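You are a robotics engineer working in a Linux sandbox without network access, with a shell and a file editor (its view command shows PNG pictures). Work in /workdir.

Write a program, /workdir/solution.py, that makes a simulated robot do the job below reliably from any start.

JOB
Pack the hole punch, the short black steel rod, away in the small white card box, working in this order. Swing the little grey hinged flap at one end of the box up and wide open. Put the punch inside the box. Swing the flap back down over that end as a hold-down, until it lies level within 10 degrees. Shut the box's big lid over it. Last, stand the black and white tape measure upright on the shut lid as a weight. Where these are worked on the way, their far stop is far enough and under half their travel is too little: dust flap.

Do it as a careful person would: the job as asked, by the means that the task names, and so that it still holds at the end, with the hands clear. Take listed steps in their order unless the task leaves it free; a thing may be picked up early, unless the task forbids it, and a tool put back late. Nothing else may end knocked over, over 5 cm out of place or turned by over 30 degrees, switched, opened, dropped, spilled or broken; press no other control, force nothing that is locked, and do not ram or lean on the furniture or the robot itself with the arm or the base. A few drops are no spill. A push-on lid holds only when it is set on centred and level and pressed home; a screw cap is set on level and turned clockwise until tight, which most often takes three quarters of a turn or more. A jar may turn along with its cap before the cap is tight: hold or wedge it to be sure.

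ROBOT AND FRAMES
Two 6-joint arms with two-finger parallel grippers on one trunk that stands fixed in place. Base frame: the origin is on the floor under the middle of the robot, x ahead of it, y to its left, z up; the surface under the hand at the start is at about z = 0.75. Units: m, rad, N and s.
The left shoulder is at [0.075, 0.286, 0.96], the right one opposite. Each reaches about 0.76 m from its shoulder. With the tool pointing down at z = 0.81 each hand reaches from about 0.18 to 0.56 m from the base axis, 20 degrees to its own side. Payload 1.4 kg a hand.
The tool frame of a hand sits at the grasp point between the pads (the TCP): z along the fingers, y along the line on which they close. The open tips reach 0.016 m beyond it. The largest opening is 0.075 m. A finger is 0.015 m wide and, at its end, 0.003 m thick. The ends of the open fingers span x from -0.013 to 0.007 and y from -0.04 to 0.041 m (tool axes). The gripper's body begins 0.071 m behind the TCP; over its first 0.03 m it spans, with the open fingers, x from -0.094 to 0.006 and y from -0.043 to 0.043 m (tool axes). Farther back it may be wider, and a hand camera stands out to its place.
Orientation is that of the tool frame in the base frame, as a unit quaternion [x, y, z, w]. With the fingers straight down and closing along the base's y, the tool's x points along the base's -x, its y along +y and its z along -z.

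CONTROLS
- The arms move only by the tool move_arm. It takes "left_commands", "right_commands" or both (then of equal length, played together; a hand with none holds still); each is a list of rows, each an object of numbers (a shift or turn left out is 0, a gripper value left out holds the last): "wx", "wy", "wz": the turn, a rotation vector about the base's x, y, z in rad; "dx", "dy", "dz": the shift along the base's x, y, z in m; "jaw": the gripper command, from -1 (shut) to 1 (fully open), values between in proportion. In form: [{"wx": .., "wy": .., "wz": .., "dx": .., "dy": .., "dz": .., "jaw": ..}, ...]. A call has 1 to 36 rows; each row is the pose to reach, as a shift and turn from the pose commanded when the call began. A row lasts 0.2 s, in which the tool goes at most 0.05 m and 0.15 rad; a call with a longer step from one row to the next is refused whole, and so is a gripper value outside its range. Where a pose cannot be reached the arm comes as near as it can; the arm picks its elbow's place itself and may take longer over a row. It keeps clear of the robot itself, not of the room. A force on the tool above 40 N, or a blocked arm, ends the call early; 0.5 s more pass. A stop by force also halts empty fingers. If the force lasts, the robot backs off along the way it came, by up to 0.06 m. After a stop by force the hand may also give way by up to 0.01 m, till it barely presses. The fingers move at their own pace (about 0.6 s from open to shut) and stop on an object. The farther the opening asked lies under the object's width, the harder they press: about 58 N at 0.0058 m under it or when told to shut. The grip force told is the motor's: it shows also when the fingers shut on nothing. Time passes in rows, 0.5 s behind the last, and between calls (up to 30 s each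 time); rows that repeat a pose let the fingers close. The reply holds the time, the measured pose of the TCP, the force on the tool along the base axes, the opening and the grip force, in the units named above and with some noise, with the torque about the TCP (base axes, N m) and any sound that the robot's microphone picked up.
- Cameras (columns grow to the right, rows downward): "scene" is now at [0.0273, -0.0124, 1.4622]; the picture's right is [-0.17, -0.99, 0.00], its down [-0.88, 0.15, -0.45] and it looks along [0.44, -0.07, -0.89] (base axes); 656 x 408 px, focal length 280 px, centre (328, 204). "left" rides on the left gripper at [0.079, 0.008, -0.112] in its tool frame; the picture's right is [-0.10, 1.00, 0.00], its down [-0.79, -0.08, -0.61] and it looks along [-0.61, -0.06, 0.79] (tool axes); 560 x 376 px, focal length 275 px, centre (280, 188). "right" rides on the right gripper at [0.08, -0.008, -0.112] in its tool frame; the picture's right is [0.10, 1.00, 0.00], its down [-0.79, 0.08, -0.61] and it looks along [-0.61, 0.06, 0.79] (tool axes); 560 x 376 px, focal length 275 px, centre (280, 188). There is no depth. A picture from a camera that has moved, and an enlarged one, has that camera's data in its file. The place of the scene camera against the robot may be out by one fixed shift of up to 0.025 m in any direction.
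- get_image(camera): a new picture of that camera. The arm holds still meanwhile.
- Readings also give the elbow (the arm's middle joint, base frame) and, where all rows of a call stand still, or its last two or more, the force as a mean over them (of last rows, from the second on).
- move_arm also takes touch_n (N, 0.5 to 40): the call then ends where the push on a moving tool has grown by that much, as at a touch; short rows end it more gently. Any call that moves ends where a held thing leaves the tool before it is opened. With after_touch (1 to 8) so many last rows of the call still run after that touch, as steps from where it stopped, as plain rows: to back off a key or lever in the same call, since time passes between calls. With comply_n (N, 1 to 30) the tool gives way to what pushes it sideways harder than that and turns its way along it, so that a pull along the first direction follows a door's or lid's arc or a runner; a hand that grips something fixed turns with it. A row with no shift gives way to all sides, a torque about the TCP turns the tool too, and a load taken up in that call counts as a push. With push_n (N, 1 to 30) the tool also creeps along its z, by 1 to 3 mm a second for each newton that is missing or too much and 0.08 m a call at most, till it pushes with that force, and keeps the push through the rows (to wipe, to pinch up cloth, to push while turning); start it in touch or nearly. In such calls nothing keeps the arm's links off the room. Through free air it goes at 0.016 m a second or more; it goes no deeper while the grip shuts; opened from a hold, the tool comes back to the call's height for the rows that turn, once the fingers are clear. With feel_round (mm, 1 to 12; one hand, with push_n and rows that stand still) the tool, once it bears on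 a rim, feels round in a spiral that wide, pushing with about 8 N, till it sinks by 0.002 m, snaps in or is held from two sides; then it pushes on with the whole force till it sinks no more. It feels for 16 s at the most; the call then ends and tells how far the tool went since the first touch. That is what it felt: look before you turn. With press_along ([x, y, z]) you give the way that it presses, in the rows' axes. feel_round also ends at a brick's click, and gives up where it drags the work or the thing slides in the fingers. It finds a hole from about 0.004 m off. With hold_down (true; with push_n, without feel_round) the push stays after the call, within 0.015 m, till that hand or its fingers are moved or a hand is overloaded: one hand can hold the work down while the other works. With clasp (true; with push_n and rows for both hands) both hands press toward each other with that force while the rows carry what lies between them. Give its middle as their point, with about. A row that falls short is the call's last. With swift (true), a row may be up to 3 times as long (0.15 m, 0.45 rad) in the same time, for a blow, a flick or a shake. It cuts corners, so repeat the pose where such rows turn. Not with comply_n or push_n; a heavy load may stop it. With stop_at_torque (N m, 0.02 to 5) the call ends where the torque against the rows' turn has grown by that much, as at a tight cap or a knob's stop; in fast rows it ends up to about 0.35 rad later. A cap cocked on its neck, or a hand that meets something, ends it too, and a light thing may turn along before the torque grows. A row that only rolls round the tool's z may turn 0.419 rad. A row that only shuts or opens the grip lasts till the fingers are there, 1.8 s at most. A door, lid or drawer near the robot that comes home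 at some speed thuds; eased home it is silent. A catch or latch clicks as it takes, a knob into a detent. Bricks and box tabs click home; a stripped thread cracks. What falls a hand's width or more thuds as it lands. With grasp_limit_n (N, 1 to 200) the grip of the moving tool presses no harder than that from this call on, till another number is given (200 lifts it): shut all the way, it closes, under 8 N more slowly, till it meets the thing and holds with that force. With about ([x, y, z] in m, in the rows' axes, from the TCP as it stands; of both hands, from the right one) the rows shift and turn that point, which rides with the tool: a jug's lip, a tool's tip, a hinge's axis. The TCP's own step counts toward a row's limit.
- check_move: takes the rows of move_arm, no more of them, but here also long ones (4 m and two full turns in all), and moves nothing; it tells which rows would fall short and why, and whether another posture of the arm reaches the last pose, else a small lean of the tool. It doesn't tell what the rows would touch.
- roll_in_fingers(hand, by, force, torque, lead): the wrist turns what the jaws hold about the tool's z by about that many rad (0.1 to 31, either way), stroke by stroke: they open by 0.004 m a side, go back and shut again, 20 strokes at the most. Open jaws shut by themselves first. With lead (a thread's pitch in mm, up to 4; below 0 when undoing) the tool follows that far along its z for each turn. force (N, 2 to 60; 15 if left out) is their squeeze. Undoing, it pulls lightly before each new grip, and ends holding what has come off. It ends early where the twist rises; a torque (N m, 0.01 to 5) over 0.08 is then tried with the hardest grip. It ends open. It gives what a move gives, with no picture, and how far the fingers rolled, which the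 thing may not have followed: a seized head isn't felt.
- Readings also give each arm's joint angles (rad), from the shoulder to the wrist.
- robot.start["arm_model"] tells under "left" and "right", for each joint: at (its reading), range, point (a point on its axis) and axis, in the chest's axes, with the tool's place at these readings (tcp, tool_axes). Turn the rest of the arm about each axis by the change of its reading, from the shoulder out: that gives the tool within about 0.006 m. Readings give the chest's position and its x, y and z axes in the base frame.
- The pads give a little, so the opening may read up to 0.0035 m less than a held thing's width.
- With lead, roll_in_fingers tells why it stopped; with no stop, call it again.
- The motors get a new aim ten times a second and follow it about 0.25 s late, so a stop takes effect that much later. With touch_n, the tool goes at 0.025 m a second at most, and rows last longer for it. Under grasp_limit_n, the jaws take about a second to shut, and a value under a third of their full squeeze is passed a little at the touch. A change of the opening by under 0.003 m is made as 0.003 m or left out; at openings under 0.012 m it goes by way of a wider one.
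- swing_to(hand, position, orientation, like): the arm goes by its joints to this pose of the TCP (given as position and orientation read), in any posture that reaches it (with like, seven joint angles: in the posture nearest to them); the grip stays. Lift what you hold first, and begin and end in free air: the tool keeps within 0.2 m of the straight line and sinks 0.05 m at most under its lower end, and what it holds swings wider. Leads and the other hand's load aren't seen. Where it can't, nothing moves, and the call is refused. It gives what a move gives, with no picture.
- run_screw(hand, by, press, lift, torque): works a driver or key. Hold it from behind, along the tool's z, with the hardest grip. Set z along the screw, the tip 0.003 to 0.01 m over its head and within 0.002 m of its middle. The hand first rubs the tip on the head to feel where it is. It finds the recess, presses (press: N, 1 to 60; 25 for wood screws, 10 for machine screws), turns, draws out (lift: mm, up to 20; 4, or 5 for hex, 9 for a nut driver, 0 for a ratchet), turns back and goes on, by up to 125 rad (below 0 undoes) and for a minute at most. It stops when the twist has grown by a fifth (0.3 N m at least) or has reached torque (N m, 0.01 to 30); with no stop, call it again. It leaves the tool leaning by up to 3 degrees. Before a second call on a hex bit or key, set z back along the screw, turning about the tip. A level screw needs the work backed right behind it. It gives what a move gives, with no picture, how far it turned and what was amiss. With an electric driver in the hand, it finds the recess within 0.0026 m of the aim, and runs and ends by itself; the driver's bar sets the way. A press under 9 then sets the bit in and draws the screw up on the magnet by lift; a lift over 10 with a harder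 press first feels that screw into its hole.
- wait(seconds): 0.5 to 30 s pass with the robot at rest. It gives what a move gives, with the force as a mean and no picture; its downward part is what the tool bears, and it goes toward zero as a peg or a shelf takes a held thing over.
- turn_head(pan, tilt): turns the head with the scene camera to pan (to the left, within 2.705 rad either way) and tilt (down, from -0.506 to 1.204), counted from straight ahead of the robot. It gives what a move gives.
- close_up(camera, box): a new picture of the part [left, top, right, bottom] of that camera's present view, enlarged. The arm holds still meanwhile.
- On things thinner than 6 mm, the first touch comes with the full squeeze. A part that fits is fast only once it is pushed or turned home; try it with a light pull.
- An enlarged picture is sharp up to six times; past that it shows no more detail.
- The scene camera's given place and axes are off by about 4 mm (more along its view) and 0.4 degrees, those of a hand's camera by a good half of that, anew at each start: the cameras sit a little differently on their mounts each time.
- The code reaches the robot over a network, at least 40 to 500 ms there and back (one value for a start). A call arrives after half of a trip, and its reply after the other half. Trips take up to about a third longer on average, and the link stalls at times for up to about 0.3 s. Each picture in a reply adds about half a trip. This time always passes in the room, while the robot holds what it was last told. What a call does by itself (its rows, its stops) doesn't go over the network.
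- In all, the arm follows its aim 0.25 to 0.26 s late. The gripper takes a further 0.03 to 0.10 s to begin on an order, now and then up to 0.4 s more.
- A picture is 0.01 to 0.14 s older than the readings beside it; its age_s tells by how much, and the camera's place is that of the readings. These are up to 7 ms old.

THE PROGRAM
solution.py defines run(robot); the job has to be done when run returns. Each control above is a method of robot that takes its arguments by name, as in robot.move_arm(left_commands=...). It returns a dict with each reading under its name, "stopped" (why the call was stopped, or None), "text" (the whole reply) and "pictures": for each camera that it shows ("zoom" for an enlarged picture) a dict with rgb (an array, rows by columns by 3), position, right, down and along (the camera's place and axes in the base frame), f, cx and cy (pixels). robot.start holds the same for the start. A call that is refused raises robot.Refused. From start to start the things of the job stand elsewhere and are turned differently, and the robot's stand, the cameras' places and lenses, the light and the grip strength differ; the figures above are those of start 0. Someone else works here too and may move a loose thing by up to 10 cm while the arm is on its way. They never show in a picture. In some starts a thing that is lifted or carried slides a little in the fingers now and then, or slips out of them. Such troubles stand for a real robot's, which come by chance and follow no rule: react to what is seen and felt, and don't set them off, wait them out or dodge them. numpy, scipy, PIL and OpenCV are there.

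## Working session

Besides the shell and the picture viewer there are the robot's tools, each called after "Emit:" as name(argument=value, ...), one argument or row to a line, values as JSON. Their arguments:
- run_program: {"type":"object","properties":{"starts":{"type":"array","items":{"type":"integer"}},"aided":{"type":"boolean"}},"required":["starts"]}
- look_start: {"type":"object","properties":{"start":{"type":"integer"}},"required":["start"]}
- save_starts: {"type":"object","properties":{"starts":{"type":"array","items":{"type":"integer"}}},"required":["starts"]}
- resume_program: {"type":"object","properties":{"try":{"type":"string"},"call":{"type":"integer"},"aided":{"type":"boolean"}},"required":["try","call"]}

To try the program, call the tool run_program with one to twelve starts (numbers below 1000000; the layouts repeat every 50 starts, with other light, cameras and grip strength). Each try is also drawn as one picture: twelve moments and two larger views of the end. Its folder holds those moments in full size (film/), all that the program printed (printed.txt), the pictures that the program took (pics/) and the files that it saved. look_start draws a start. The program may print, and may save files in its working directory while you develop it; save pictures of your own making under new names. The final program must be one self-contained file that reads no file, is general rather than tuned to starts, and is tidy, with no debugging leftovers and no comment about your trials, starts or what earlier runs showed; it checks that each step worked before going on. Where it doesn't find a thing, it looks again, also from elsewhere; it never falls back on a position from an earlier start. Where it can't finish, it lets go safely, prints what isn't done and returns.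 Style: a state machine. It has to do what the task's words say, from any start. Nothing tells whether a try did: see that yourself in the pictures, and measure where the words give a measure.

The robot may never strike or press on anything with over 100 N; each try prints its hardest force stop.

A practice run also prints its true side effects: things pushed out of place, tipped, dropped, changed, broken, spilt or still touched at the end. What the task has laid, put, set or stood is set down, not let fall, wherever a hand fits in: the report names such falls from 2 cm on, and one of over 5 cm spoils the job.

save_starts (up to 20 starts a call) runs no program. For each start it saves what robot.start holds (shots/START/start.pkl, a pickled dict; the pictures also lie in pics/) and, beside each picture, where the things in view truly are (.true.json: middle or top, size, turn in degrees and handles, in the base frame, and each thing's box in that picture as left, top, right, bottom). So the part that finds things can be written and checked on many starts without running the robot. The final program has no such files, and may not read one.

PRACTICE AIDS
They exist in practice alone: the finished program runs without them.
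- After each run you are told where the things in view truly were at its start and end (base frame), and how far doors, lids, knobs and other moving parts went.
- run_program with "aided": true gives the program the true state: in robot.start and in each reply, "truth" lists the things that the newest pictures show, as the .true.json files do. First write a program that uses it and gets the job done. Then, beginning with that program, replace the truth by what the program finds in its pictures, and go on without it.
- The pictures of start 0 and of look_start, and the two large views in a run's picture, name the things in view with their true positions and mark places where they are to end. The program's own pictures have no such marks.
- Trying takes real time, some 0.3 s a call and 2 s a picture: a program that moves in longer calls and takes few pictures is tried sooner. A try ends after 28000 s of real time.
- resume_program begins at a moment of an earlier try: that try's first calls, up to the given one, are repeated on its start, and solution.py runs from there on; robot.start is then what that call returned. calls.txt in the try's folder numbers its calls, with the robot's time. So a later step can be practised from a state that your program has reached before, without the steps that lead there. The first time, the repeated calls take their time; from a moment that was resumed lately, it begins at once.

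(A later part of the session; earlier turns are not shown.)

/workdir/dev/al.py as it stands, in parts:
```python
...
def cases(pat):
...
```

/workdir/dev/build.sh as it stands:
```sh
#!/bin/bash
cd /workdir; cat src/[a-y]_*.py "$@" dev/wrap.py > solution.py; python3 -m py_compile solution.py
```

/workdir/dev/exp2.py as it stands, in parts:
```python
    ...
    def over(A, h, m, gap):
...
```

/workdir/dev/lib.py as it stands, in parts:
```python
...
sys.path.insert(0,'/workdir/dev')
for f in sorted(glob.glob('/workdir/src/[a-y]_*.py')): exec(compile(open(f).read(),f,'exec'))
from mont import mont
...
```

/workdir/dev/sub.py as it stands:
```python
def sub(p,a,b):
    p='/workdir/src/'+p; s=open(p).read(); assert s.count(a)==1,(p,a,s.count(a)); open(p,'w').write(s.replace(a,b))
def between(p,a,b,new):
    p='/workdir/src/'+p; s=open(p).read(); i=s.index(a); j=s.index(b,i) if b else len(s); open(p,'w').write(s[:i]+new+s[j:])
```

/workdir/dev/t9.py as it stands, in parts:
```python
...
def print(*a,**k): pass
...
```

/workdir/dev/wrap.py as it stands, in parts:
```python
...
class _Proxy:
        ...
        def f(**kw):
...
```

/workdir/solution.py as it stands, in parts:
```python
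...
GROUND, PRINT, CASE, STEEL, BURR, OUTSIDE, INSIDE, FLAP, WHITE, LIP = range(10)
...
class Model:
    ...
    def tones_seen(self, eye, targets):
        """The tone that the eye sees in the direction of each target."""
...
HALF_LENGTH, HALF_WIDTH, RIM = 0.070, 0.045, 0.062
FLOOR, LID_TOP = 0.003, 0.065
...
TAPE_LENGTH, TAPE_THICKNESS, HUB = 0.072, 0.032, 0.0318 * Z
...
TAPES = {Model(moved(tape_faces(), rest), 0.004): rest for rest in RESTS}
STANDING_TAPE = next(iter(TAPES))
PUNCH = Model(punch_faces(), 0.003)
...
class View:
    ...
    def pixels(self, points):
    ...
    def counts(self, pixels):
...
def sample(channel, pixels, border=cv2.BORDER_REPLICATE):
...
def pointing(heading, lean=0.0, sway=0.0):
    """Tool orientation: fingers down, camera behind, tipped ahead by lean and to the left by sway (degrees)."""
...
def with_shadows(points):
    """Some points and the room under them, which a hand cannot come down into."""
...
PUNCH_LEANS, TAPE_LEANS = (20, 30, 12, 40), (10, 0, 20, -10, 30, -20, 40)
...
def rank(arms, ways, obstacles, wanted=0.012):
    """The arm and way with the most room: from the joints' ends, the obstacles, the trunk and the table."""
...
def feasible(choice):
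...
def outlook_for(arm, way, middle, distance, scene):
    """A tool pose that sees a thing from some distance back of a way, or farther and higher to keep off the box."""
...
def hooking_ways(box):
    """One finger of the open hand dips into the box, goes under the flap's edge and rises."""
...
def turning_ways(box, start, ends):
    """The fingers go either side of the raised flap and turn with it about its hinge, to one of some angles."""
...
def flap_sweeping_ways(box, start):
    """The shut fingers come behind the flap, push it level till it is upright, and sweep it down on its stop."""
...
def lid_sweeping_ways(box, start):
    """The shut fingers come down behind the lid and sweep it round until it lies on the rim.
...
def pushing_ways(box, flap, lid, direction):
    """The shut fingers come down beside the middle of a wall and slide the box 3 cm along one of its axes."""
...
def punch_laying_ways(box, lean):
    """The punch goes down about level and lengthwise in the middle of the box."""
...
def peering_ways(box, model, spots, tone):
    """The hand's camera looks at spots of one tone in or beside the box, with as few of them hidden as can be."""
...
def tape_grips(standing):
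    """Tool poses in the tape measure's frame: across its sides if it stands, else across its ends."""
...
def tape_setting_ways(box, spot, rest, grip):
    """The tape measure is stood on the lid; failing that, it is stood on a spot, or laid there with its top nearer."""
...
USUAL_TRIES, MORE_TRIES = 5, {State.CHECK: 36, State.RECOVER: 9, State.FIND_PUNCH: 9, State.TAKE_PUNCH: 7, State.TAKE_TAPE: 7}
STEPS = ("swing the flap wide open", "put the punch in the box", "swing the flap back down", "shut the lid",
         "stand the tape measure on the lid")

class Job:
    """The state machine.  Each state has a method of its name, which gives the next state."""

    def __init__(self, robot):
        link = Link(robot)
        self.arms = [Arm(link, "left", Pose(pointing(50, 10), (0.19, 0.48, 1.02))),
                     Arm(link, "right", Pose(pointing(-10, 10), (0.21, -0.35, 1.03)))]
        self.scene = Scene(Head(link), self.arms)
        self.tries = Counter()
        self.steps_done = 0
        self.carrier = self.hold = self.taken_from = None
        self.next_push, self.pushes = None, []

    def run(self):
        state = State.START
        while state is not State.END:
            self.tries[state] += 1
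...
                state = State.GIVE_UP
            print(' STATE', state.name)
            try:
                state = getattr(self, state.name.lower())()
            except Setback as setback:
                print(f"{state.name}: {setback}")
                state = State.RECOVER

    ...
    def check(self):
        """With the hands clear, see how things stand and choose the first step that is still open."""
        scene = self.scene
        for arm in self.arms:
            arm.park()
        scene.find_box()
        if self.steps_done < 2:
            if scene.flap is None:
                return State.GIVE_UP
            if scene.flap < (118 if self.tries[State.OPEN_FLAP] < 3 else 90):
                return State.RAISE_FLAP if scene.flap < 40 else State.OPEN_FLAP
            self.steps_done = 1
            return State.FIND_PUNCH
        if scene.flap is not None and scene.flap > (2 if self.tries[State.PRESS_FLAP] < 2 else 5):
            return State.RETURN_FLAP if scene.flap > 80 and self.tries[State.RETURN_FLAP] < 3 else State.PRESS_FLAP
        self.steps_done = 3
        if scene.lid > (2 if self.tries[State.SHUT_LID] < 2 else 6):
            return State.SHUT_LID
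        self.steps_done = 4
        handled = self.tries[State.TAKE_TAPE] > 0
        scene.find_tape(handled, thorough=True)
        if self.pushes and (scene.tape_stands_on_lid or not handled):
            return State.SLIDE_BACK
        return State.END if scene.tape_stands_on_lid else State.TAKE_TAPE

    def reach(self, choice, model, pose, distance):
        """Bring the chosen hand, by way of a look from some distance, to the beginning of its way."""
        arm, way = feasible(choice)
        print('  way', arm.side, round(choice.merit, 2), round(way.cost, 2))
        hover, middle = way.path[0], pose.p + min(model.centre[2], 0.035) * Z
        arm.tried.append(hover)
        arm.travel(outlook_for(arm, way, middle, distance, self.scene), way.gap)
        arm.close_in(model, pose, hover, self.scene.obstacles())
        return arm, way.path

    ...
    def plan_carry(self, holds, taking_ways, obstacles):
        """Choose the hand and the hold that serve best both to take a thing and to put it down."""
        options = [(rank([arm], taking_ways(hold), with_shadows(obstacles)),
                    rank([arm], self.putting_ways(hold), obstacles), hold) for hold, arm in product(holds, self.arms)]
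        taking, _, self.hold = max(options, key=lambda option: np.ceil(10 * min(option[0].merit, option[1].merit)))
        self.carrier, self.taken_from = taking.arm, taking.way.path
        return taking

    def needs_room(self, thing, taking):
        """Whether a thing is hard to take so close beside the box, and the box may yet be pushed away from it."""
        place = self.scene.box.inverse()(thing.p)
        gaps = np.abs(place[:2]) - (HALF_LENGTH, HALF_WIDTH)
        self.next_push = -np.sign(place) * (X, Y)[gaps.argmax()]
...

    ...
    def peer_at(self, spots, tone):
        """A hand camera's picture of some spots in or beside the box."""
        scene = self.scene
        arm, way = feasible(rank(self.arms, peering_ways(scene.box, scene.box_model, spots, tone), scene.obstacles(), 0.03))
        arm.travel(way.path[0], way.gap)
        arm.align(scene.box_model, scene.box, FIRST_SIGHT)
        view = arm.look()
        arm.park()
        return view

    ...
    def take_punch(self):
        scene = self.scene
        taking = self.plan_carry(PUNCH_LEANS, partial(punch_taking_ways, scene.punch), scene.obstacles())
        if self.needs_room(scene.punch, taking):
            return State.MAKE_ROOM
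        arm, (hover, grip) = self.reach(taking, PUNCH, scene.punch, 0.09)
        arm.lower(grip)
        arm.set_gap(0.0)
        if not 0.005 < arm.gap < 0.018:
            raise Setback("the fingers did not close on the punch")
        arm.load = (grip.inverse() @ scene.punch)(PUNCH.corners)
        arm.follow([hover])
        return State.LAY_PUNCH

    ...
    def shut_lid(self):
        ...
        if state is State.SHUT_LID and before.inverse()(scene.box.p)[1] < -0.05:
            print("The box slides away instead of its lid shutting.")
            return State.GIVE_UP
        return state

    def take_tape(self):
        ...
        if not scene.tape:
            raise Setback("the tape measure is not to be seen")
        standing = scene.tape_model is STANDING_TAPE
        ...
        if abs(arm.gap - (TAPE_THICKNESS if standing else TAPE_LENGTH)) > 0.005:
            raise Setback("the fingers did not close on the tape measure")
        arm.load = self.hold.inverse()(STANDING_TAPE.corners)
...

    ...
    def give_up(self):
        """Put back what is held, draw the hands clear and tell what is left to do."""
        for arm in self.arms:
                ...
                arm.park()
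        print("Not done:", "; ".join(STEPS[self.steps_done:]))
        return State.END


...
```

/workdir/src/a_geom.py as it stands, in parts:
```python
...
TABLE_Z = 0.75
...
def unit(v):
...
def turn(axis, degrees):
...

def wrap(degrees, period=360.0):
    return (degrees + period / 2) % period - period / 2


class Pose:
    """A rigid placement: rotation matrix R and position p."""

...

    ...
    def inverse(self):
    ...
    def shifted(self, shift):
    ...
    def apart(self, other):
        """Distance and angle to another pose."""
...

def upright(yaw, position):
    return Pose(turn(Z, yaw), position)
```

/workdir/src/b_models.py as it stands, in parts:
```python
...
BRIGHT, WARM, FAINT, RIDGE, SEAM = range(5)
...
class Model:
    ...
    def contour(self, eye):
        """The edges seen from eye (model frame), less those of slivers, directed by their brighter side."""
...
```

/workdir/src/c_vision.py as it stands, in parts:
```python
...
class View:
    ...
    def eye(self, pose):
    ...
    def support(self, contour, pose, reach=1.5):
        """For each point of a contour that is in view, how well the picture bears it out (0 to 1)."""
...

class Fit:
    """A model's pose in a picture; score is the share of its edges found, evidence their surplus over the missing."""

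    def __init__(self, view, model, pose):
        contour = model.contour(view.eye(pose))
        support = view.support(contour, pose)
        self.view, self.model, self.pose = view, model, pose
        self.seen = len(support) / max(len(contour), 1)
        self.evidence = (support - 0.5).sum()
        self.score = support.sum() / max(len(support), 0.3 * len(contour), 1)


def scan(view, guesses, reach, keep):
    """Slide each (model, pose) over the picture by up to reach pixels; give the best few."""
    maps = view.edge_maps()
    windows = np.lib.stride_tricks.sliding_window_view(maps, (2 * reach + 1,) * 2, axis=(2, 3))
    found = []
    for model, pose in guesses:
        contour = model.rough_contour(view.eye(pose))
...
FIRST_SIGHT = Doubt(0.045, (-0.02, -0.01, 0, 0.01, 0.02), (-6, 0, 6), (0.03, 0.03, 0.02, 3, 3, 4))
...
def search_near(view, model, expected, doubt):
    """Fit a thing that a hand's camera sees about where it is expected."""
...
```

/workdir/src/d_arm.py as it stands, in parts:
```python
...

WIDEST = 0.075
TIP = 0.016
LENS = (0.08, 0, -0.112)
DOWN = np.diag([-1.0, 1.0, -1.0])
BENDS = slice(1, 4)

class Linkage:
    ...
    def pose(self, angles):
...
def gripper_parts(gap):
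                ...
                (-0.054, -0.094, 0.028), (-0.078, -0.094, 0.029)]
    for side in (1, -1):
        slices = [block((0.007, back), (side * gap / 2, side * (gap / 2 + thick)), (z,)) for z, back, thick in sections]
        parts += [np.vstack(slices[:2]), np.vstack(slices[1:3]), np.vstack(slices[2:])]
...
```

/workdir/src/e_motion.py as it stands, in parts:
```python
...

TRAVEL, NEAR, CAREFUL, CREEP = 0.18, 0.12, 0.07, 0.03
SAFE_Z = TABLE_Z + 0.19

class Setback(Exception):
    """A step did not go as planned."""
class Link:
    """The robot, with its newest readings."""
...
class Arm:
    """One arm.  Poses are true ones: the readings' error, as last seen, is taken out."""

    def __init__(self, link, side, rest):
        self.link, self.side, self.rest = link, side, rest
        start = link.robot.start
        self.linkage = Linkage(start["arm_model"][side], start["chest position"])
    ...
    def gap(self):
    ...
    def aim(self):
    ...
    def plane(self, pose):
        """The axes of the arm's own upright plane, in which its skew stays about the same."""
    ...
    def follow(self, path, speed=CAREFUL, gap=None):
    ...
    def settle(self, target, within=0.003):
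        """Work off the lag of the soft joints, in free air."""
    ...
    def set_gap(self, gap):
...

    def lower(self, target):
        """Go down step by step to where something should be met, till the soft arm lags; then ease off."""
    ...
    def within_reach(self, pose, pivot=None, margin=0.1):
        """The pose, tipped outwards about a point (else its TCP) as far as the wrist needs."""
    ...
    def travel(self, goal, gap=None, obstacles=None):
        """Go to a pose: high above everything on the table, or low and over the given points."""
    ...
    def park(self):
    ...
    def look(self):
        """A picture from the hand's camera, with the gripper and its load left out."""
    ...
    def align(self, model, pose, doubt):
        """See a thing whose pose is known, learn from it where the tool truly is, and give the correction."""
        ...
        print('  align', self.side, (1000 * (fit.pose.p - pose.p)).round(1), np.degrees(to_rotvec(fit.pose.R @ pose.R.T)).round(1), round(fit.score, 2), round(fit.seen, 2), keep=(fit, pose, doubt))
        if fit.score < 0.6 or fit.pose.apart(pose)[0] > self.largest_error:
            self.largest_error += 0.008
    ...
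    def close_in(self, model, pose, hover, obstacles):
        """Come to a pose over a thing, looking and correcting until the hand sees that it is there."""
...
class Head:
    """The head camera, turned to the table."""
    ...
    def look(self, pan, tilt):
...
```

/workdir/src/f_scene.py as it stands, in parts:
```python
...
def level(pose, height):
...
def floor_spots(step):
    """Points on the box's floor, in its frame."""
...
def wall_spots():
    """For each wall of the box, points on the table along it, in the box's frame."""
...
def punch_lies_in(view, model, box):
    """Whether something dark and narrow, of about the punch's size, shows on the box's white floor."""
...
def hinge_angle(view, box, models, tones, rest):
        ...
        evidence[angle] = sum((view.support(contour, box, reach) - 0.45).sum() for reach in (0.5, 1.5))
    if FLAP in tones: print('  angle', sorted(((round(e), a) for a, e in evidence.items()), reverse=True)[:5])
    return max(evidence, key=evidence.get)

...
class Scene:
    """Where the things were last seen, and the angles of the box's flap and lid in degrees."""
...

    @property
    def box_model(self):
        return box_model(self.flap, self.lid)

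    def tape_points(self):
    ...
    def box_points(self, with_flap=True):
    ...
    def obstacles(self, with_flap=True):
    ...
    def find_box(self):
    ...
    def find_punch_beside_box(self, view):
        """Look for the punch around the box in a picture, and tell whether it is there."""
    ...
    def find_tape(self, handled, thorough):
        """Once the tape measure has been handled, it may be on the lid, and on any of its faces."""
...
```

View /workdir/dev/b.png

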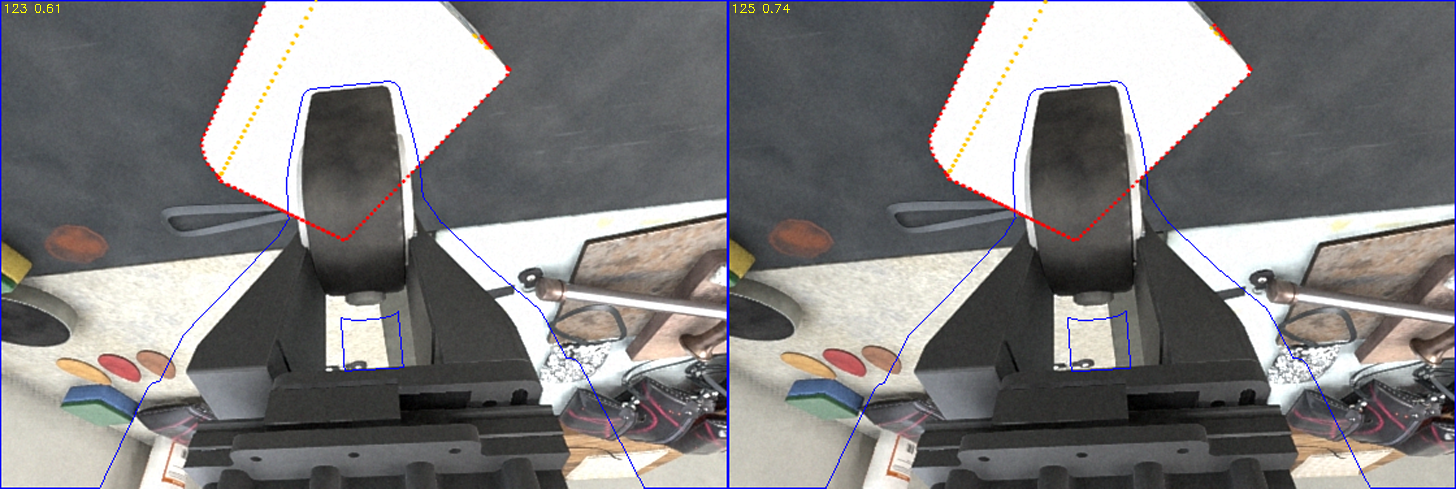

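```bash
cd /workdir/dev; cat al.py | head -30; cat > t20.py <<'EOF'
from al import *
R=[]
for p in ('012','013','018','022'):
  for run,i,state,v,m,exp,first,old in cases(p):
    if state in('TAKE_PUNCH','TAKE_TAPE'): continue
    c=m.contour(v.eye(old)); s=c[c.kinds<=WARM]; f=v.support(s,old); f2=v.support(s,old,2.5)
    R.append((round(f.sum()/max(len(f),0.3*len(s),1),2),round(f2.sum()/max(len(f),0.3*len(s),1),2),round(Fit(v,m,old).score,2),round(len(f)/len(s),2),run,i,state,round(1000*old.apart(exp)[0])))
print(len(R))
for r in sorted(R)[:22]: print(*r)
print()
for r in sorted(R,key=lambda r:r[2])[:16]: print(*r)
EOF
python3 t20.py
```

```text
# offline re-run of hand-camera aligns
from lib import *
def cases(pat):
    for d in sorted(glob.glob(f'/workdir/runs/{pat}*')):
        run=os.path.basename(d); L=load(run); K=pickle.load(open(d+'/fits.pkl','rb')); notes=open(d+'/notes.txt').read().splitlines()[:-1]
        for k in K:
            if not k['doubt']: continue
            for t in notes:
                if t==k['note']: break
                w=t.split()[1:]
                if w[0]=='STATE': state=w[1]
                if w[0]=='BOX': j=w.index('flap'); fl=eval(w[j+1]),int(w[j+3])
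            m={'TAKE_PUNCH':PUNCH,'TAKE_TAPE':STANDING_TAPE}.get(state) or box_model(*fl)
            v=View.of(list(L[k['i']][2]['pictures'].values())[0]); v.camera=Pose(*k['cam']); v.usable=np.unpackbits(k['usable'])[:v.grey.size].reshape(v.grey.shape)
            yield run,k['i'],state,v,m,Pose(*k['exp']),k['doubt'][0]>0.03,Pose(*k['pose'])
if __name__=='__main__':
    rng=np.random.default_rng(0); ims=[];lab=[]; n=0; tt=0
    for run,i,state,v,m,exp,first,old in cases(sys.argv[1]):
        if m in(PUNCH,TAPE) or not first: continue
        t0=time.time(); f=search_near(v,m,exp,FIRST_SIGHT); tt+=time.time()-t0; n+=1
        best=f
        for _ in range(25):
            c=best.pose(m.centre); S=from_rotvec(rng.normal(size=3)*0.03); p=Pose(S@best.pose.R,c+S@(best.pose.p-c)+rng.normal(size=3)*0.004)
            g=refine(v,m,p,FIRST_SIGHT.slack,exp,(16,12,9,6,4,3,2,2))
            if g.evidence>best.evidence: best=g
        d=np.linalg.norm(best.pose((0.04,0,0.06))-f.pose((0.04,0,0.06)))
        if d>0.002 or len(sys.argv)>2: print(run,i,state,round(f.score,2),round(best.score,2),round(f.evidence),round(best.evidence),round(d*1000,1),np.degrees(to_rotvec(best.pose.R@exp.R.T)).round(1))
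        if d>0.002 or best.score<0.75: ims+=[draw(v,[(m,f.pose)]),draw(v,[(m,best.pose)])]; lab+=[f'{run[9:]} {i}','best']
    print(n,tt/n)
    if ims: mont(ims[:16],'dev/m1.png',4,0.85,lab[:16])
633
0.26 0.27 0.32 0.35 022_start111 124 LAY_PUNCH 71
0.34 0.36 0.7 0.36 012_start3 23 OPEN_FLAP 2
0.35 0.4 0.6 0.41 018_start36 92 CLOSE_FLAP 3
0.37 0.46 0.84 0.18 018_start60 23 RAISE_FLAP 5
0.43 0.45 0.62 0.55 018_start36 100 CLOSE_FLAP 5
0.48 0.49 0.65 0.57 018_start57 115 CLOSE_FLAP 8
0.48 0.49 0.66 0.57 013_start29 79 CLOSE_FLAP 5
0.48 0.49 0.67 0.82 013_start21 10 RAISE_FLAP 9
0.48 0.53 0.74 0.3 022_start83 25 OPEN_FLAP 1
0.5 0.51 0.74 0.4 018_start76 12 RAISE_FLAP 4
0.51 0.53 0.67 0.55 018_start57 117 CLOSE_FLAP 1
0.51 0.56 0.8 0.29 018_start77 22 OPEN_FLAP 1
0.52 0.52 0.67 0.5 013_start33 88 CLOSE_FLAP 1
0.52 0.52 0.69 0.35 012_start3 21 OPEN_FLAP 6
0.52 0.52 0.94 0.17 022_start110 14 RAISE_FLAP 1
0.52 0.53 0.68 0.54 013_start33 86 CLOSE_FLAP 6
0.52 0.53 0.7 0.48 013_start20 79 CLOSE_FLAP 4
0.52 0.53 0.75 0.3 012_start33 25 OPEN_FLAP 1
0.52 0.56 0.69 0.52 013_start24 104 CLOSE_FLAP 2
0.53 0.55 0.68 0.52 013_start17 77 CLOSE_FLAP 1
0.53 0.55 0.76 0.32 022_start83 23 OPEN_FLAP 6
0.54 0.55 0.65 0.32 013_start33 100 SHUT_LID 3

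0.26 0.27 0.32 0.35 022_start111 124 LAY_PUNCH 71
0.35 0.4 0.6 0.41 018_start36 92 CLOSE_FLAP 3
0.98 0.98 0.61 0.56 022_start67 123 STAND_TAPE 8
0.43 0.45 0.62 0.55 018_start36 100 CLOSE_FLAP 5
0.54 0.55 0.65 0.32 013_start33 100 SHUT_LID 3
0.48 0.49 0.65 0.57 018_start57 115 CLOSE_FLAP 8
0.48 0.49 0.66 0.57 013_start29 79 CLOSE_FLAP 5
0.54 0.56 0.67 0.5 012_start2 86 CLOSE_FLAP 1
0.56 0.56 0.67 0.32 012_start4 97 SHUT_LID 11
0.57 0.59 0.67 0.31 012_start4 99 SHUT_LID 1
0.48 0.49 0.67 0.82 013_start21 10 RAISE_FLAP 9
0.52 0.52 0.67 0.5 013_start33 88 CLOSE_FLAP 1
0.51 0.53 0.67 0.55 018_start57 117 CLOSE_FLAP 1
0.53 0.55 0.68 0.52 013_start17 77 CLOSE_FLAP 1
0.85 0.85 0.68 0.58 013_start24 138 STAND_TAPE 2
0.52 0.53 0.68 0.54 013_start33 86 CLOSE_FLAP 6
```

```bash
cd /workdir/dev; cat > t21.py <<'EOF'
from al import *
from multiprocessing import Pool
C=[c for c in cases('022') if c[2] not in('TAKE_PUNCH','TAKE_TAPE') and c[6] and c[0]!='022_start111']
def one(k):
    run,i,state,v,m,exp,first,old=C[k%len(C)]; rng=np.random.default_rng(k)
    e=Pose(turn(Z,rng.uniform(-20,20))@exp.R,exp.p+turn(Z,rng.uniform(0,360))@X*rng.uniform(0.04,0.1))
    f=search_near(v,m,e,FIRST_SIGHT); c=m.contour(v.eye(f.pose)); s=c[c.kinds<=WARM]; q=v.support(s,f.pose)
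    return round(f.score,2),round(q.sum()/max(len(q),0.3*len(s),1),2),round(1000*f.pose.apart(old)[0]),round(np.degrees(f.pose.apart(old)[1])),round(1000*f.pose.apart(e)[0]),round(np.degrees(f.pose.apart(e)[1])),state
if __name__=='__main__':
    R=Pool(2).map(one,range(3*len(C))); W=[r for r in R if r[2]>10 and r[4]<56]; print(len(R),len(W))
    for r in sorted(W,key=lambda r:-max(r[:2]))[:24]: print(*r)
EOF
time python3 t21.py
```

```text
243 48
0.63 0.55 108 13 45 10 LAY_PUNCH
0.63 0.43 93 4 47 14 LAY_PUNCH
0.61 0.48 63 17 40 14 RETURN_FLAP
0.57 0.61 47 2 47 16 SHUT_LID
0.6 0.37 95 3 54 9 LAY_PUNCH
0.58 0.55 111 10 39 15 LAY_PUNCH
0.58 0.33 94 5 18 7 LAY_PUNCH
0.57 0.45 78 5 48 9 SHUT_LID
0.55 0.42 78 12 32 14 RETURN_FLAP
0.54 0.41 68 5 45 11 RETURN_FLAP
0.53 0.4 120 8 30 10 LAY_PUNCH
0.39 0.53 128 9 53 13 SHUT_LID
0.52 0.38 73 23 20 17 RETURN_FLAP
0.51 0.44 58 1 43 6 RAISE_FLAP
0.5 0.38 57 1 47 10 OPEN_FLAP
0.5 0.45 95 11 49 11 LAY_PUNCH
0.47 0.5 69 15 24 10 PRESS_FLAP
0.49 0.34 71 12 26 4 RETURN_FLAP
0.49 0.32 46 10 37 7 PRESS_FLAP
0.48 0.26 154 0 44 18 RETURN_FLAP
0.48 0.39 121 17 39 12 RETURN_FLAP
0.45 0.48 56 18 40 4 OPEN_FLAP
0.47 0.23 119 16 48 10 PRESS_FLAP
0.47 0.47 76 16 37 4 OPEN_FLAP
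real	1m38.614s
user	3m10.690s
sys	0m0.618s
```

```bash
cd /workdir/dev; cp -r ../src /tmp/src_before_tidy; python3 - <<'EOF'
from sub import *
between('c_vision.py','class Fit:','def scan(','''class Fit:
    """A model's pose in a picture.

    seen is the share of its edges that are in view, evidence the surplus of found edges over missing ones,
    and score the share found: of all edges, or of the strong ones, since glare may wash out the others.
    """

    def __init__(self, view, model, pose):
        contour = model.contour(view.eye(pose))
        strong = contour[contour.kinds <= WARM]
        support, strong_support = view.support(contour, pose), view.support(strong, pose)
        self.view, self.model, self.pose = view, model, pose
        self.seen = len(support) / max(len(contour), 1)
        self.evidence = (support - 0.5).sum()
        self.score = max(found.sum() / max(len(found), 0.3 * len(contour), 1) for found in (support, strong_support))


''')
sub('e_motion.py','''        if fit.score < 0.6 or fit.pose.apart(pose)[0] > self.largest_error:''','''        distance, angle = fit.pose.apart(pose)
        if fit.score < 0.56 + 0.5 * angle or distance > self.largest_error:''')
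between('a_geom.py','''
    @property
    def tilt''','''

def upright''','')
sub('f_scene.py',"    if FLAP in tones: print('  angle', sorted(((round(e), a) for a, e in evidence.items()), reverse=True)[:5])\n","")
EOF
cat > ../src/h_job.py <<'EOF'


# ------------------------------------------------------------------ the job

class State(Enum):
    START = auto()
    CHECK = auto()
    RAISE_FLAP = auto()
    OPEN_FLAP = auto()
    FIND_PUNCH = auto()
    LOOK_INSIDE = auto()
    LOOK_AROUND = auto()
    TAKE_PUNCH = auto()
    LAY_PUNCH = auto()
    RETURN_FLAP = auto()
    PRESS_FLAP = auto()
    SHUT_LID = auto()
    TAKE_TAPE = auto()
    STAND_TAPE = auto()
    MAKE_ROOM = auto()
    SLIDE_BACK = auto()
    RECOVER = auto()
    GIVE_UP = auto()
    END = auto()


USUAL_TRIES = 5
MORE_TRIES = {State.CHECK: 36, State.RECOVER: 9, State.FIND_PUNCH: 9, State.TAKE_PUNCH: 7, State.TAKE_TAPE: 7}
STEPS = ("swing the flap wide open", "put the punch in the box", "swing the flap back down", "shut the lid",
         "stand the tape measure on the lid")
FLAP_OPEN, PUNCH_IN, FLAP_DOWN, LID_SHUT = range(1, 5)


class Job:
    """The state machine.  Each state has a method of its name, which gives the next state.

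    Every step returns to CHECK, which sees whether it worked; a Setback leads to RECOVER.
    """

    def __init__(self, robot):
        link = Link(robot)
        self.arms = [Arm(link, "left", Pose(pointing(50, 10), (0.19, 0.48, 1.02))),
                     Arm(link, "right", Pose(pointing(-10, 10), (0.21, -0.35, 1.03)))]
        self.scene = Scene(Head(link), self.arms)
        self.tries = Counter()
        self.steps_done = 0
        self.carrier = self.hold = self.taken_from = None
        self.next_push, self.pushes = None, []

    def run(self):
        state = State.START
        while state is not State.END:
            self.tries[state] += 1
            if self.tries[state] > MORE_TRIES.get(state, USUAL_TRIES):
                state = State.GIVE_UP
            print(' STATE', state.name)
            try:
                state = getattr(self, state.name.lower())()
            except Setback as setback:
                print(f"{state.name}: {setback}")
                state = State.RECOVER

    # ---- the states

    def start(self):
        """Find the box, and the tape measure too, so that the hands keep off it."""
        state = self.check()
        self.scene.find_tape(handled=False, thorough=False)
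        return state

    def check(self):
        """With the hands clear, see how things stand and choose the first step that is still open."""
        scene, tries = self.scene, self.tries
        for arm in self.arms:
            arm.park()
        scene.find_box()
        if self.steps_done < PUNCH_IN:
            if scene.flap is None:
                raise Setback("the lid hangs over the box")
            if scene.flap < (118 if tries[State.OPEN_FLAP] < 3 else 90):
                return State.RAISE_FLAP if scene.flap < 40 else State.OPEN_FLAP
            self.steps_done = FLAP_OPEN
            return State.FIND_PUNCH
        if scene.flap is not None and scene.flap > (2 if tries[State.PRESS_FLAP] < 2 else 5):
            return State.RETURN_FLAP if scene.flap > 80 and tries[State.RETURN_FLAP] < 3 else State.PRESS_FLAP
        self.steps_done = FLAP_DOWN
        if scene.lid > (2 if tries[State.SHUT_LID] < 2 else 6):
            return State.SHUT_LID
        self.steps_done = LID_SHUT
        handled = tries[State.TAKE_TAPE] > 0
        scene.find_tape(handled, thorough=True)
        if self.pushes and (scene.tape_stands_on_lid or not handled):
            return State.SLIDE_BACK
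        return State.END if scene.tape_stands_on_lid else State.TAKE_TAPE

    def raise_flap(self):
        """Hook the flap up far enough for the fingers to go either side of it."""
        arm, path = self.reach_box(hooking_ways(self.scene.box), self.scene.obstacles(with_flap=False))
        arm.follow(path[1:], CREEP)
        return State.CHECK

    def open_flap(self):
        """Swing the raised flap on to its far stop."""
        self.turn_flap([end for end in (130, 122, 112, 95) if end > self.scene.flap + 5])
        return State.CHECK

    def find_punch(self):
        """Look for the punch on the table; from more places, if it was neither in the box nor beside it."""
        thorough = self.tries[State.LOOK_AROUND] > self.tries[State.TAKE_PUNCH]
        return State.TAKE_PUNCH if self.scene.find_punch(thorough) else State.LOOK_INSIDE

    def look_inside(self):
        """See whether the missing punch lies in the box."""
        if not punch_lies_in(self.peer_at(floor_spots(0.01), INSIDE), self.scene.box_model, self.scene.box):
            return State.LOOK_AROUND
        self.steps_done = PUNCH_IN
        return State.CHECK

    def look_around(self):
        """Look for the missing punch along the box's walls, where the head cannot see."""
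        scene = self.scene
        last = scene.box.inverse()((scene.punch or scene.box).p)
        for spots in sorted(wall_spots(), key=lambda spots: -unit(spots.mean(axis=0)) @ last):
            if scene.find_punch_beside_box(self.peer_at(spots, GROUND)):
                return State.TAKE_PUNCH
        return State.CHECK

    def take_punch(self):
        """Pick the punch up by its middle."""
        scene = self.scene
        taking = self.plan_carry(PUNCH_LEANS, partial(punch_taking_ways, scene.punch), scene.obstacles())
        if self.needs_room(scene.punch, taking):
            return State.MAKE_ROOM
        arm, (hover, grip) = self.reach(taking, PUNCH, scene.punch, 0.09)
        arm.lower(grip)
        arm.set_gap(0.0)
        if not 0.005 < arm.gap < 0.018:
            raise Setback("the fingers did not close on the punch")
        arm.load = (grip.inverse() @ scene.punch)(PUNCH.corners)
        arm.follow([hover])
        return State.LAY_PUNCH

    def lay_punch(self):
        """Lay the punch on the box's floor and see that it has stayed there."""
        scene = self.scene
        arm, way = feasible(rank([self.carrier], self.putting_ways(self.hold), scene.obstacles()))
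        hover, _, rest = way.path
        outlook = arm.within_reach(Pose(hover.R @ turn(Y, self.hold - 5), hover.p + 0.035 * Z))
        arm.travel(outlook, obstacles=scene.obstacles())
        arm.close_in(scene.box_model, scene.box, hover, scene.obstacles())
        arm.lower(rest)
        arm.let_go(way.gap)
        arm.follow([hover, outlook])
        if punch_lies_in(arm.look(), scene.box_model, scene.box):
            self.steps_done = PUNCH_IN
        return State.CHECK

    def return_flap(self):
        """Swing the open flap back until it leans over the box."""
        self.turn_flap((50, 68, 90))
        return State.CHECK

    def press_flap(self):
        """Sweep the flap down level."""
        scene = self.scene
        arm, path = self.reach_box(flap_sweeping_ways(scene.box, scene.flap), scene.obstacles(with_flap=False))
        arm.follow(path[1:-1], CREEP)
        arm.follow(path[-1:])
        return State.CHECK

    def shut_lid(self):
        """Sweep the lid down on the rim."""
        scene, before = self.scene, self.scene.box
        arm, path = self.reach_box(lid_sweeping_ways(scene.box, scene.lid), scene.tape_points())
        arm.follow(path[1:-1], 0.04)
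        arm.follow(path[-1:])
        state = self.check()
        if state is State.SHUT_LID and before.inverse()(scene.box.p)[1] < -0.05:
            print("The box slides away instead of its lid shutting.")
            return State.GIVE_UP
        return state

    def take_tape(self):
        """Pick the tape measure up, whether it stands or has fallen on its side."""
        scene = self.scene
        if not scene.tape:
            raise Setback("the tape measure is not to be seen")
        standing = scene.tape_model is STANDING_TAPE
        ways = partial(tape_taking_ways if standing else toppled_taking_ways, scene.tape @ TAPES[scene.tape_model])
        taking = self.plan_carry(tape_grips(standing), ways, scene.box_points())
        if self.needs_room(scene.tape, taking):
            return State.MAKE_ROOM
        arm, path = self.reach(taking, scene.tape_model, scene.tape, 0.12)
        grip = path[-1]
        arm.follow(path[1:], CAREFUL if standing else CREEP)
        arm.settle(grip, 0.003 if standing else 0.02)
        arm.set_gap(0.0)
        if abs(arm.gap - (TAPE_THICKNESS if standing else TAPE_LENGTH)) > 0.005:
            raise Setback("the fingers did not close on the tape measure")
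        arm.load = self.hold.inverse()(STANDING_TAPE.corners)
        arm.follow([grip.shifted(0.03 * Z)])
        arm.settle(grip.shifted(0.03 * Z), 0.008)
        return State.STAND_TAPE

    def stand_tape(self):
        """Stand the tape measure on the lid, or put it down for a better hold if the wrist cannot."""
        scene = self.scene
        arm, way = feasible(rank([self.carrier], self.putting_ways(self.hold), scene.box_points()))
        print('  way', arm.side, round(way.cost, 2), round(way.cost, 2))
        hover, rest = way.path
        tape = rest @ self.hold.inverse()
        arm.travel(hover.shifted(0.01 * Z), obstacles=scene.box_points())
        if tape.p[2] > TABLE_Z + RIM:
            arm.close_in(scene.box_model, scene.box, hover, scene.box_points())
        arm.lower(rest)
        arm.let_go(way.gap)
        arm.follow([rest.shifted(0.033 * tape.R @ Z + 0.02 * Z)])
        return State.CHECK

    def make_room(self):
        """Slide the box away from a thing that has come to lie too close beside it."""
        self.slide_box(self.next_push)
        self.pushes.append(self.next_push)
        return State.CHECK

    def slide_back(self):
        """Undo a slide of the box."""
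        self.slide_box(-self.pushes.pop())
        return State.CHECK

    def recover(self):
        """After a setback, look at the box anew and go on with what is still held, or else start over."""
        arm = self.carrier
        if arm and arm.holding:
            arm.travel(self.taken_from[0].shifted(0.02 * Z), obstacles=self.scene.box_points())
            self.scene.find_box()
            return State.LAY_PUNCH if self.steps_done < PUNCH_IN else State.STAND_TAPE
        for arm in self.arms:
            if arm.load is not None or arm.aim.p[2] < SAFE_Z:
                arm.let_go(arm.gap + 0.015)
        return State.CHECK

    def give_up(self):
        """Put back what is held, draw the hands clear and tell what is left to do."""
        for arm in self.arms:
            with suppress(Setback):
                if arm.holding:
                    hover, *_, grip = self.taken_from
                    arm.travel(hover)
                    arm.lower(grip)
            with suppress(Setback):
                arm.let_go(arm.gap + 0.02)
                arm.park()
        print("Not done:", "; ".join(STEPS[self.steps_done:]))
        return State.END

    # ---- what the states share

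    def reach(self, choice, model, pose, distance):
        """Bring the chosen hand, by way of a look from some distance, to the beginning of its way."""
        arm, way = feasible(choice)
        print('  way', arm.side, round(choice.merit, 2), round(way.cost, 2))
        hover, middle = way.path[0], pose.p + min(model.centre[2], 0.035) * Z
        arm.tried.append(hover)
        arm.travel(outlook_for(arm, way, middle, distance, self.scene), way.gap)
        arm.close_in(model, pose, hover, self.scene.obstacles())
        return arm, way.path

    def reach_box(self, ways, obstacles):
        return self.reach(rank(self.arms, ways, obstacles, 0.008), self.scene.box_model, self.scene.box, 0.14)

    def turn_flap(self, ends):
        """Take the flap loosely between the fingers and turn it to the first of some angles that suits an arm."""
        scene = self.scene
        arm, path = self.reach_box(turning_ways(scene.box, scene.flap, ends), scene.obstacles(with_flap=False))
        arm.follow(path[1:2], CREEP)
        arm.set_gap(0.004)
        arm.follow(path[2:-1], 0.05)
        arm.set_gap(0.02)
        arm.follow(path[-1:])

    def slide_box(self, direction):
        scene = self.scene
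        arm, path = self.reach_box(pushing_ways(scene.box, scene.flap, scene.lid, direction), scene.tape_points())
        arm.follow(path[1:], CREEP)

    def peer_at(self, spots, tone):
        """A hand camera's picture of some spots in or beside the box."""
        scene = self.scene
        ways = peering_ways(scene.box, scene.box_model, spots, tone)
        arm, way = feasible(rank(self.arms, ways, scene.obstacles(), 0.03))
        arm.travel(way.path[0], way.gap)
        arm.align(scene.box_model, scene.box, FIRST_SIGHT)
        view = arm.look()
        arm.park()
        return view

    def plan_carry(self, holds, taking_ways, obstacles):
        """Choose the hand and the hold that serve best both to take a thing and to put it down."""
        options = [(rank([arm], taking_ways(hold), with_shadows(obstacles)),
                    rank([arm], self.putting_ways(hold), obstacles), hold) for hold, arm in product(holds, self.arms)]
        taking, _, self.hold = max(options, key=lambda option: np.ceil(10 * min(option[0].merit, option[1].merit)))
        self.carrier, self.taken_from = taking.arm, taking.way.path
        return taking

    def putting_ways(self, hold):
        """Ways to put down the thing whose turn it is."""
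        scene = self.scene
        if self.steps_done < PUNCH_IN:
            return punch_laying_ways(scene.box, hold)
        spot = scene.tape.p if scene.tape.p[2] < TABLE_Z + RIM else scene.box(LID_TOP * Z)
        return tape_setting_ways(scene.box, spot, TAPES[scene.tape_model], hold)

    def needs_room(self, thing, taking):
        """Whether a thing is hard to take so close beside the box, and the box may yet be pushed away from it."""
        place = self.scene.box.inverse()(thing.p)
        gaps = np.abs(place[:2]) - (HALF_LENGTH, HALF_WIDTH)
        self.next_push = -np.sign(place) * (X, Y)[gaps.argmax()]
        return taking.merit < 0.4 and 0 < gaps.max() < 0.11 and sum(map(self.next_push.dot, self.pushes)) < 2


def run(robot):
    Job(robot).run()
EOF
cat > final.sh <<'EOF'
#!/bin/bash
cd /workdir; python3 - <<'PY'
import glob,re
s='\n\n\n'.join(open(f).read().strip('\n') for f in sorted(glob.glob('src/[a-y]_*.py')))+'\n'
s=re.sub(r"^ *print\(' .*\n",'',s,flags=re.M)
open('solution.py','w').write(s)
PY
python3 -m py_compile solution.py
EOF
chmod +x final.sh; ./final.sh; cd ..; awk 'length>120{print FILENAME": "FNR": "$0}' solution.py; grep -n "print\|\.tilt" solution.py; python3 -m pyflakes solution.py 2>&1 | head; python3 - <<'EOF'
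import re,ast,collections
s=open('/workdir/solution.py').read(); c=collections.Counter(re.findall(r'[A-Za-z_]\w*',s))
for n in ast.walk(ast.parse(s)):
    nm=getattr(n,'name',None) or (n.id if isinstance(n,ast.Name) and isinstance(n.ctx,ast.Store) else n.attr if isinstance(n,ast.Attribute) and isinstance(n.ctx,ast.Store) else None)
    if nm and c[nm]==1: print('once',nm)
EOF
```

```text
solution.py: 959:     dark = (sample(shade, pixels[None])[0] < 0.6) & view.counts(pixels) & (model.tones_seen(view.eye(box), floor) == INSIDE)
solution.py: 1209:     track = [(-0.022, RIM + 0.024), (-0.022, RIM - 0.018), (0.028, RIM - 0.018), (0.012, RIM - 0.018), (0.008, RIM + 0.024)]
solution.py: 1266:         for tilt, out, up in ((14, 0.005, 0.042), (14, 0.005, 0.018), (14, -0.007, 0.018), (0, -0.012, 0.012), (0, -0.012, 0)):
1337:                print(f"{state.name}: {setback}")
1456:            print("The box slides away instead of its lid shutting.")
1530:        print("Not done:", "; ".join(STEPS[self.steps_done:]))
python3.13: No module named pyflakes
once wrap
once numpy
once __call__
once __matmul__
once __getitem__
once __len__
once raise_flap
once open_flap
once look_inside
once look_around
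once take_punch
once lay_punch
once return_flap
once press_flap
once shut_lid
once take_tape
once stand_tape
once make_room
once slide_back
once recover
once give_up
```

```bash
cd /workdir/dev; python3 - <<'EOF'
from sub import *
between('a_geom.py','def wrap(','class Pose:','')
s=open('lib.py').read(); open('lib.py','w').write(s+"\ndef wrap(d,p=360.0): return (d+p/2)%p-p/2\n")
sub('e_motion.py','''    def lower(self, target):''','''    def let_go(self, gap):
        self.load = None
        self.set_gap(gap)

    def lower(self, target):''')
sub('f_scene.py','''    dark = (sample(shade, pixels[None])[0] < 0.6) & view.counts(pixels) & (model.tones_seen(view.eye(box), floor) == INSIDE)
''','''    in_sight = view.counts(pixels) & (model.tones_seen(view.eye(box), floor) == INSIDE)
    dark = in_sight & (sample(shade, pixels[None])[0] < 0.6)
''')
sub('g_ways.py','''    track = [(-0.022, RIM + 0.024), (-0.022, RIM - 0.018), (0.028, RIM - 0.018), (0.012, RIM - 0.018), (0.008, RIM + 0.024)]
''','''    high, low = RIM + 0.024, RIM - 0.018
    track = [(-0.022, high), (-0.022, low), (0.028, low), (0.012, low), (0.008, high)]
''')
sub('g_ways.py','''    for side in (1, -1):
        outward, tip''','''    track = [(14, 0.005, 0.042), (14, 0.005, 0.018), (14, -0.007, 0.018), (0, -0.012, 0.012), (0, -0.012, 0)]
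    for side in (1, -1):
        outward, tip''')
sub('g_ways.py','in ((14, 0.005, 0.042), (14, 0.005, 0.018), (14, -0.007, 0.018), (0, -0.012, 0.012), (0, -0.012, 0)):','in track:')
sub('e_motion.py','''    """One arm.  Poses are true ones: the readings' error, as last seen, is taken out."""''','''    """One arm.

    Poses are true ones: the readings' error as last seen (skew and shift) is taken out, and commands are
    given a trim against the soft joints' lag.  load has the corners of a held thing in the tool frame.
    """''')
sub('e_motion.py','''TRAVEL, NEAR, CAREFUL, CREEP = 0.18, 0.12, 0.07, 0.03
SAFE_Z = TABLE_Z + 0.19''','''TRAVEL, NEAR, CAREFUL, CREEP = 0.18, 0.12, 0.07, 0.03  # Speeds in m/s.
SAFE_Z = TABLE_Z + 0.19  # Above the open lid.''')
sub('d_arm.py','''WIDEST = 0.075
TIP = 0.016
LENS = (0.08, 0, -0.112)
DOWN = np.diag([-1.0, 1.0, -1.0])
BENDS = slice(1, 4)''','''WIDEST = 0.075  # The fingers' largest gap.
TIP = 0.016  # How far the fingers reach beyond the TCP.
LENS = (0.08, 0, -0.112)  # The hand's camera, in the tool frame.
DOWN = np.diag([-1.0, 1.0, -1.0])
BENDS = slice(1, 4)  # The joints that bend the arm in its upright plane.''')
EOF
./final.sh; cd ..; awk 'length>120{print FNR": "$0}' solution.py; wc solution.py; dev/build.sh
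```

```text
 1605  9295 77962 solution.py
```

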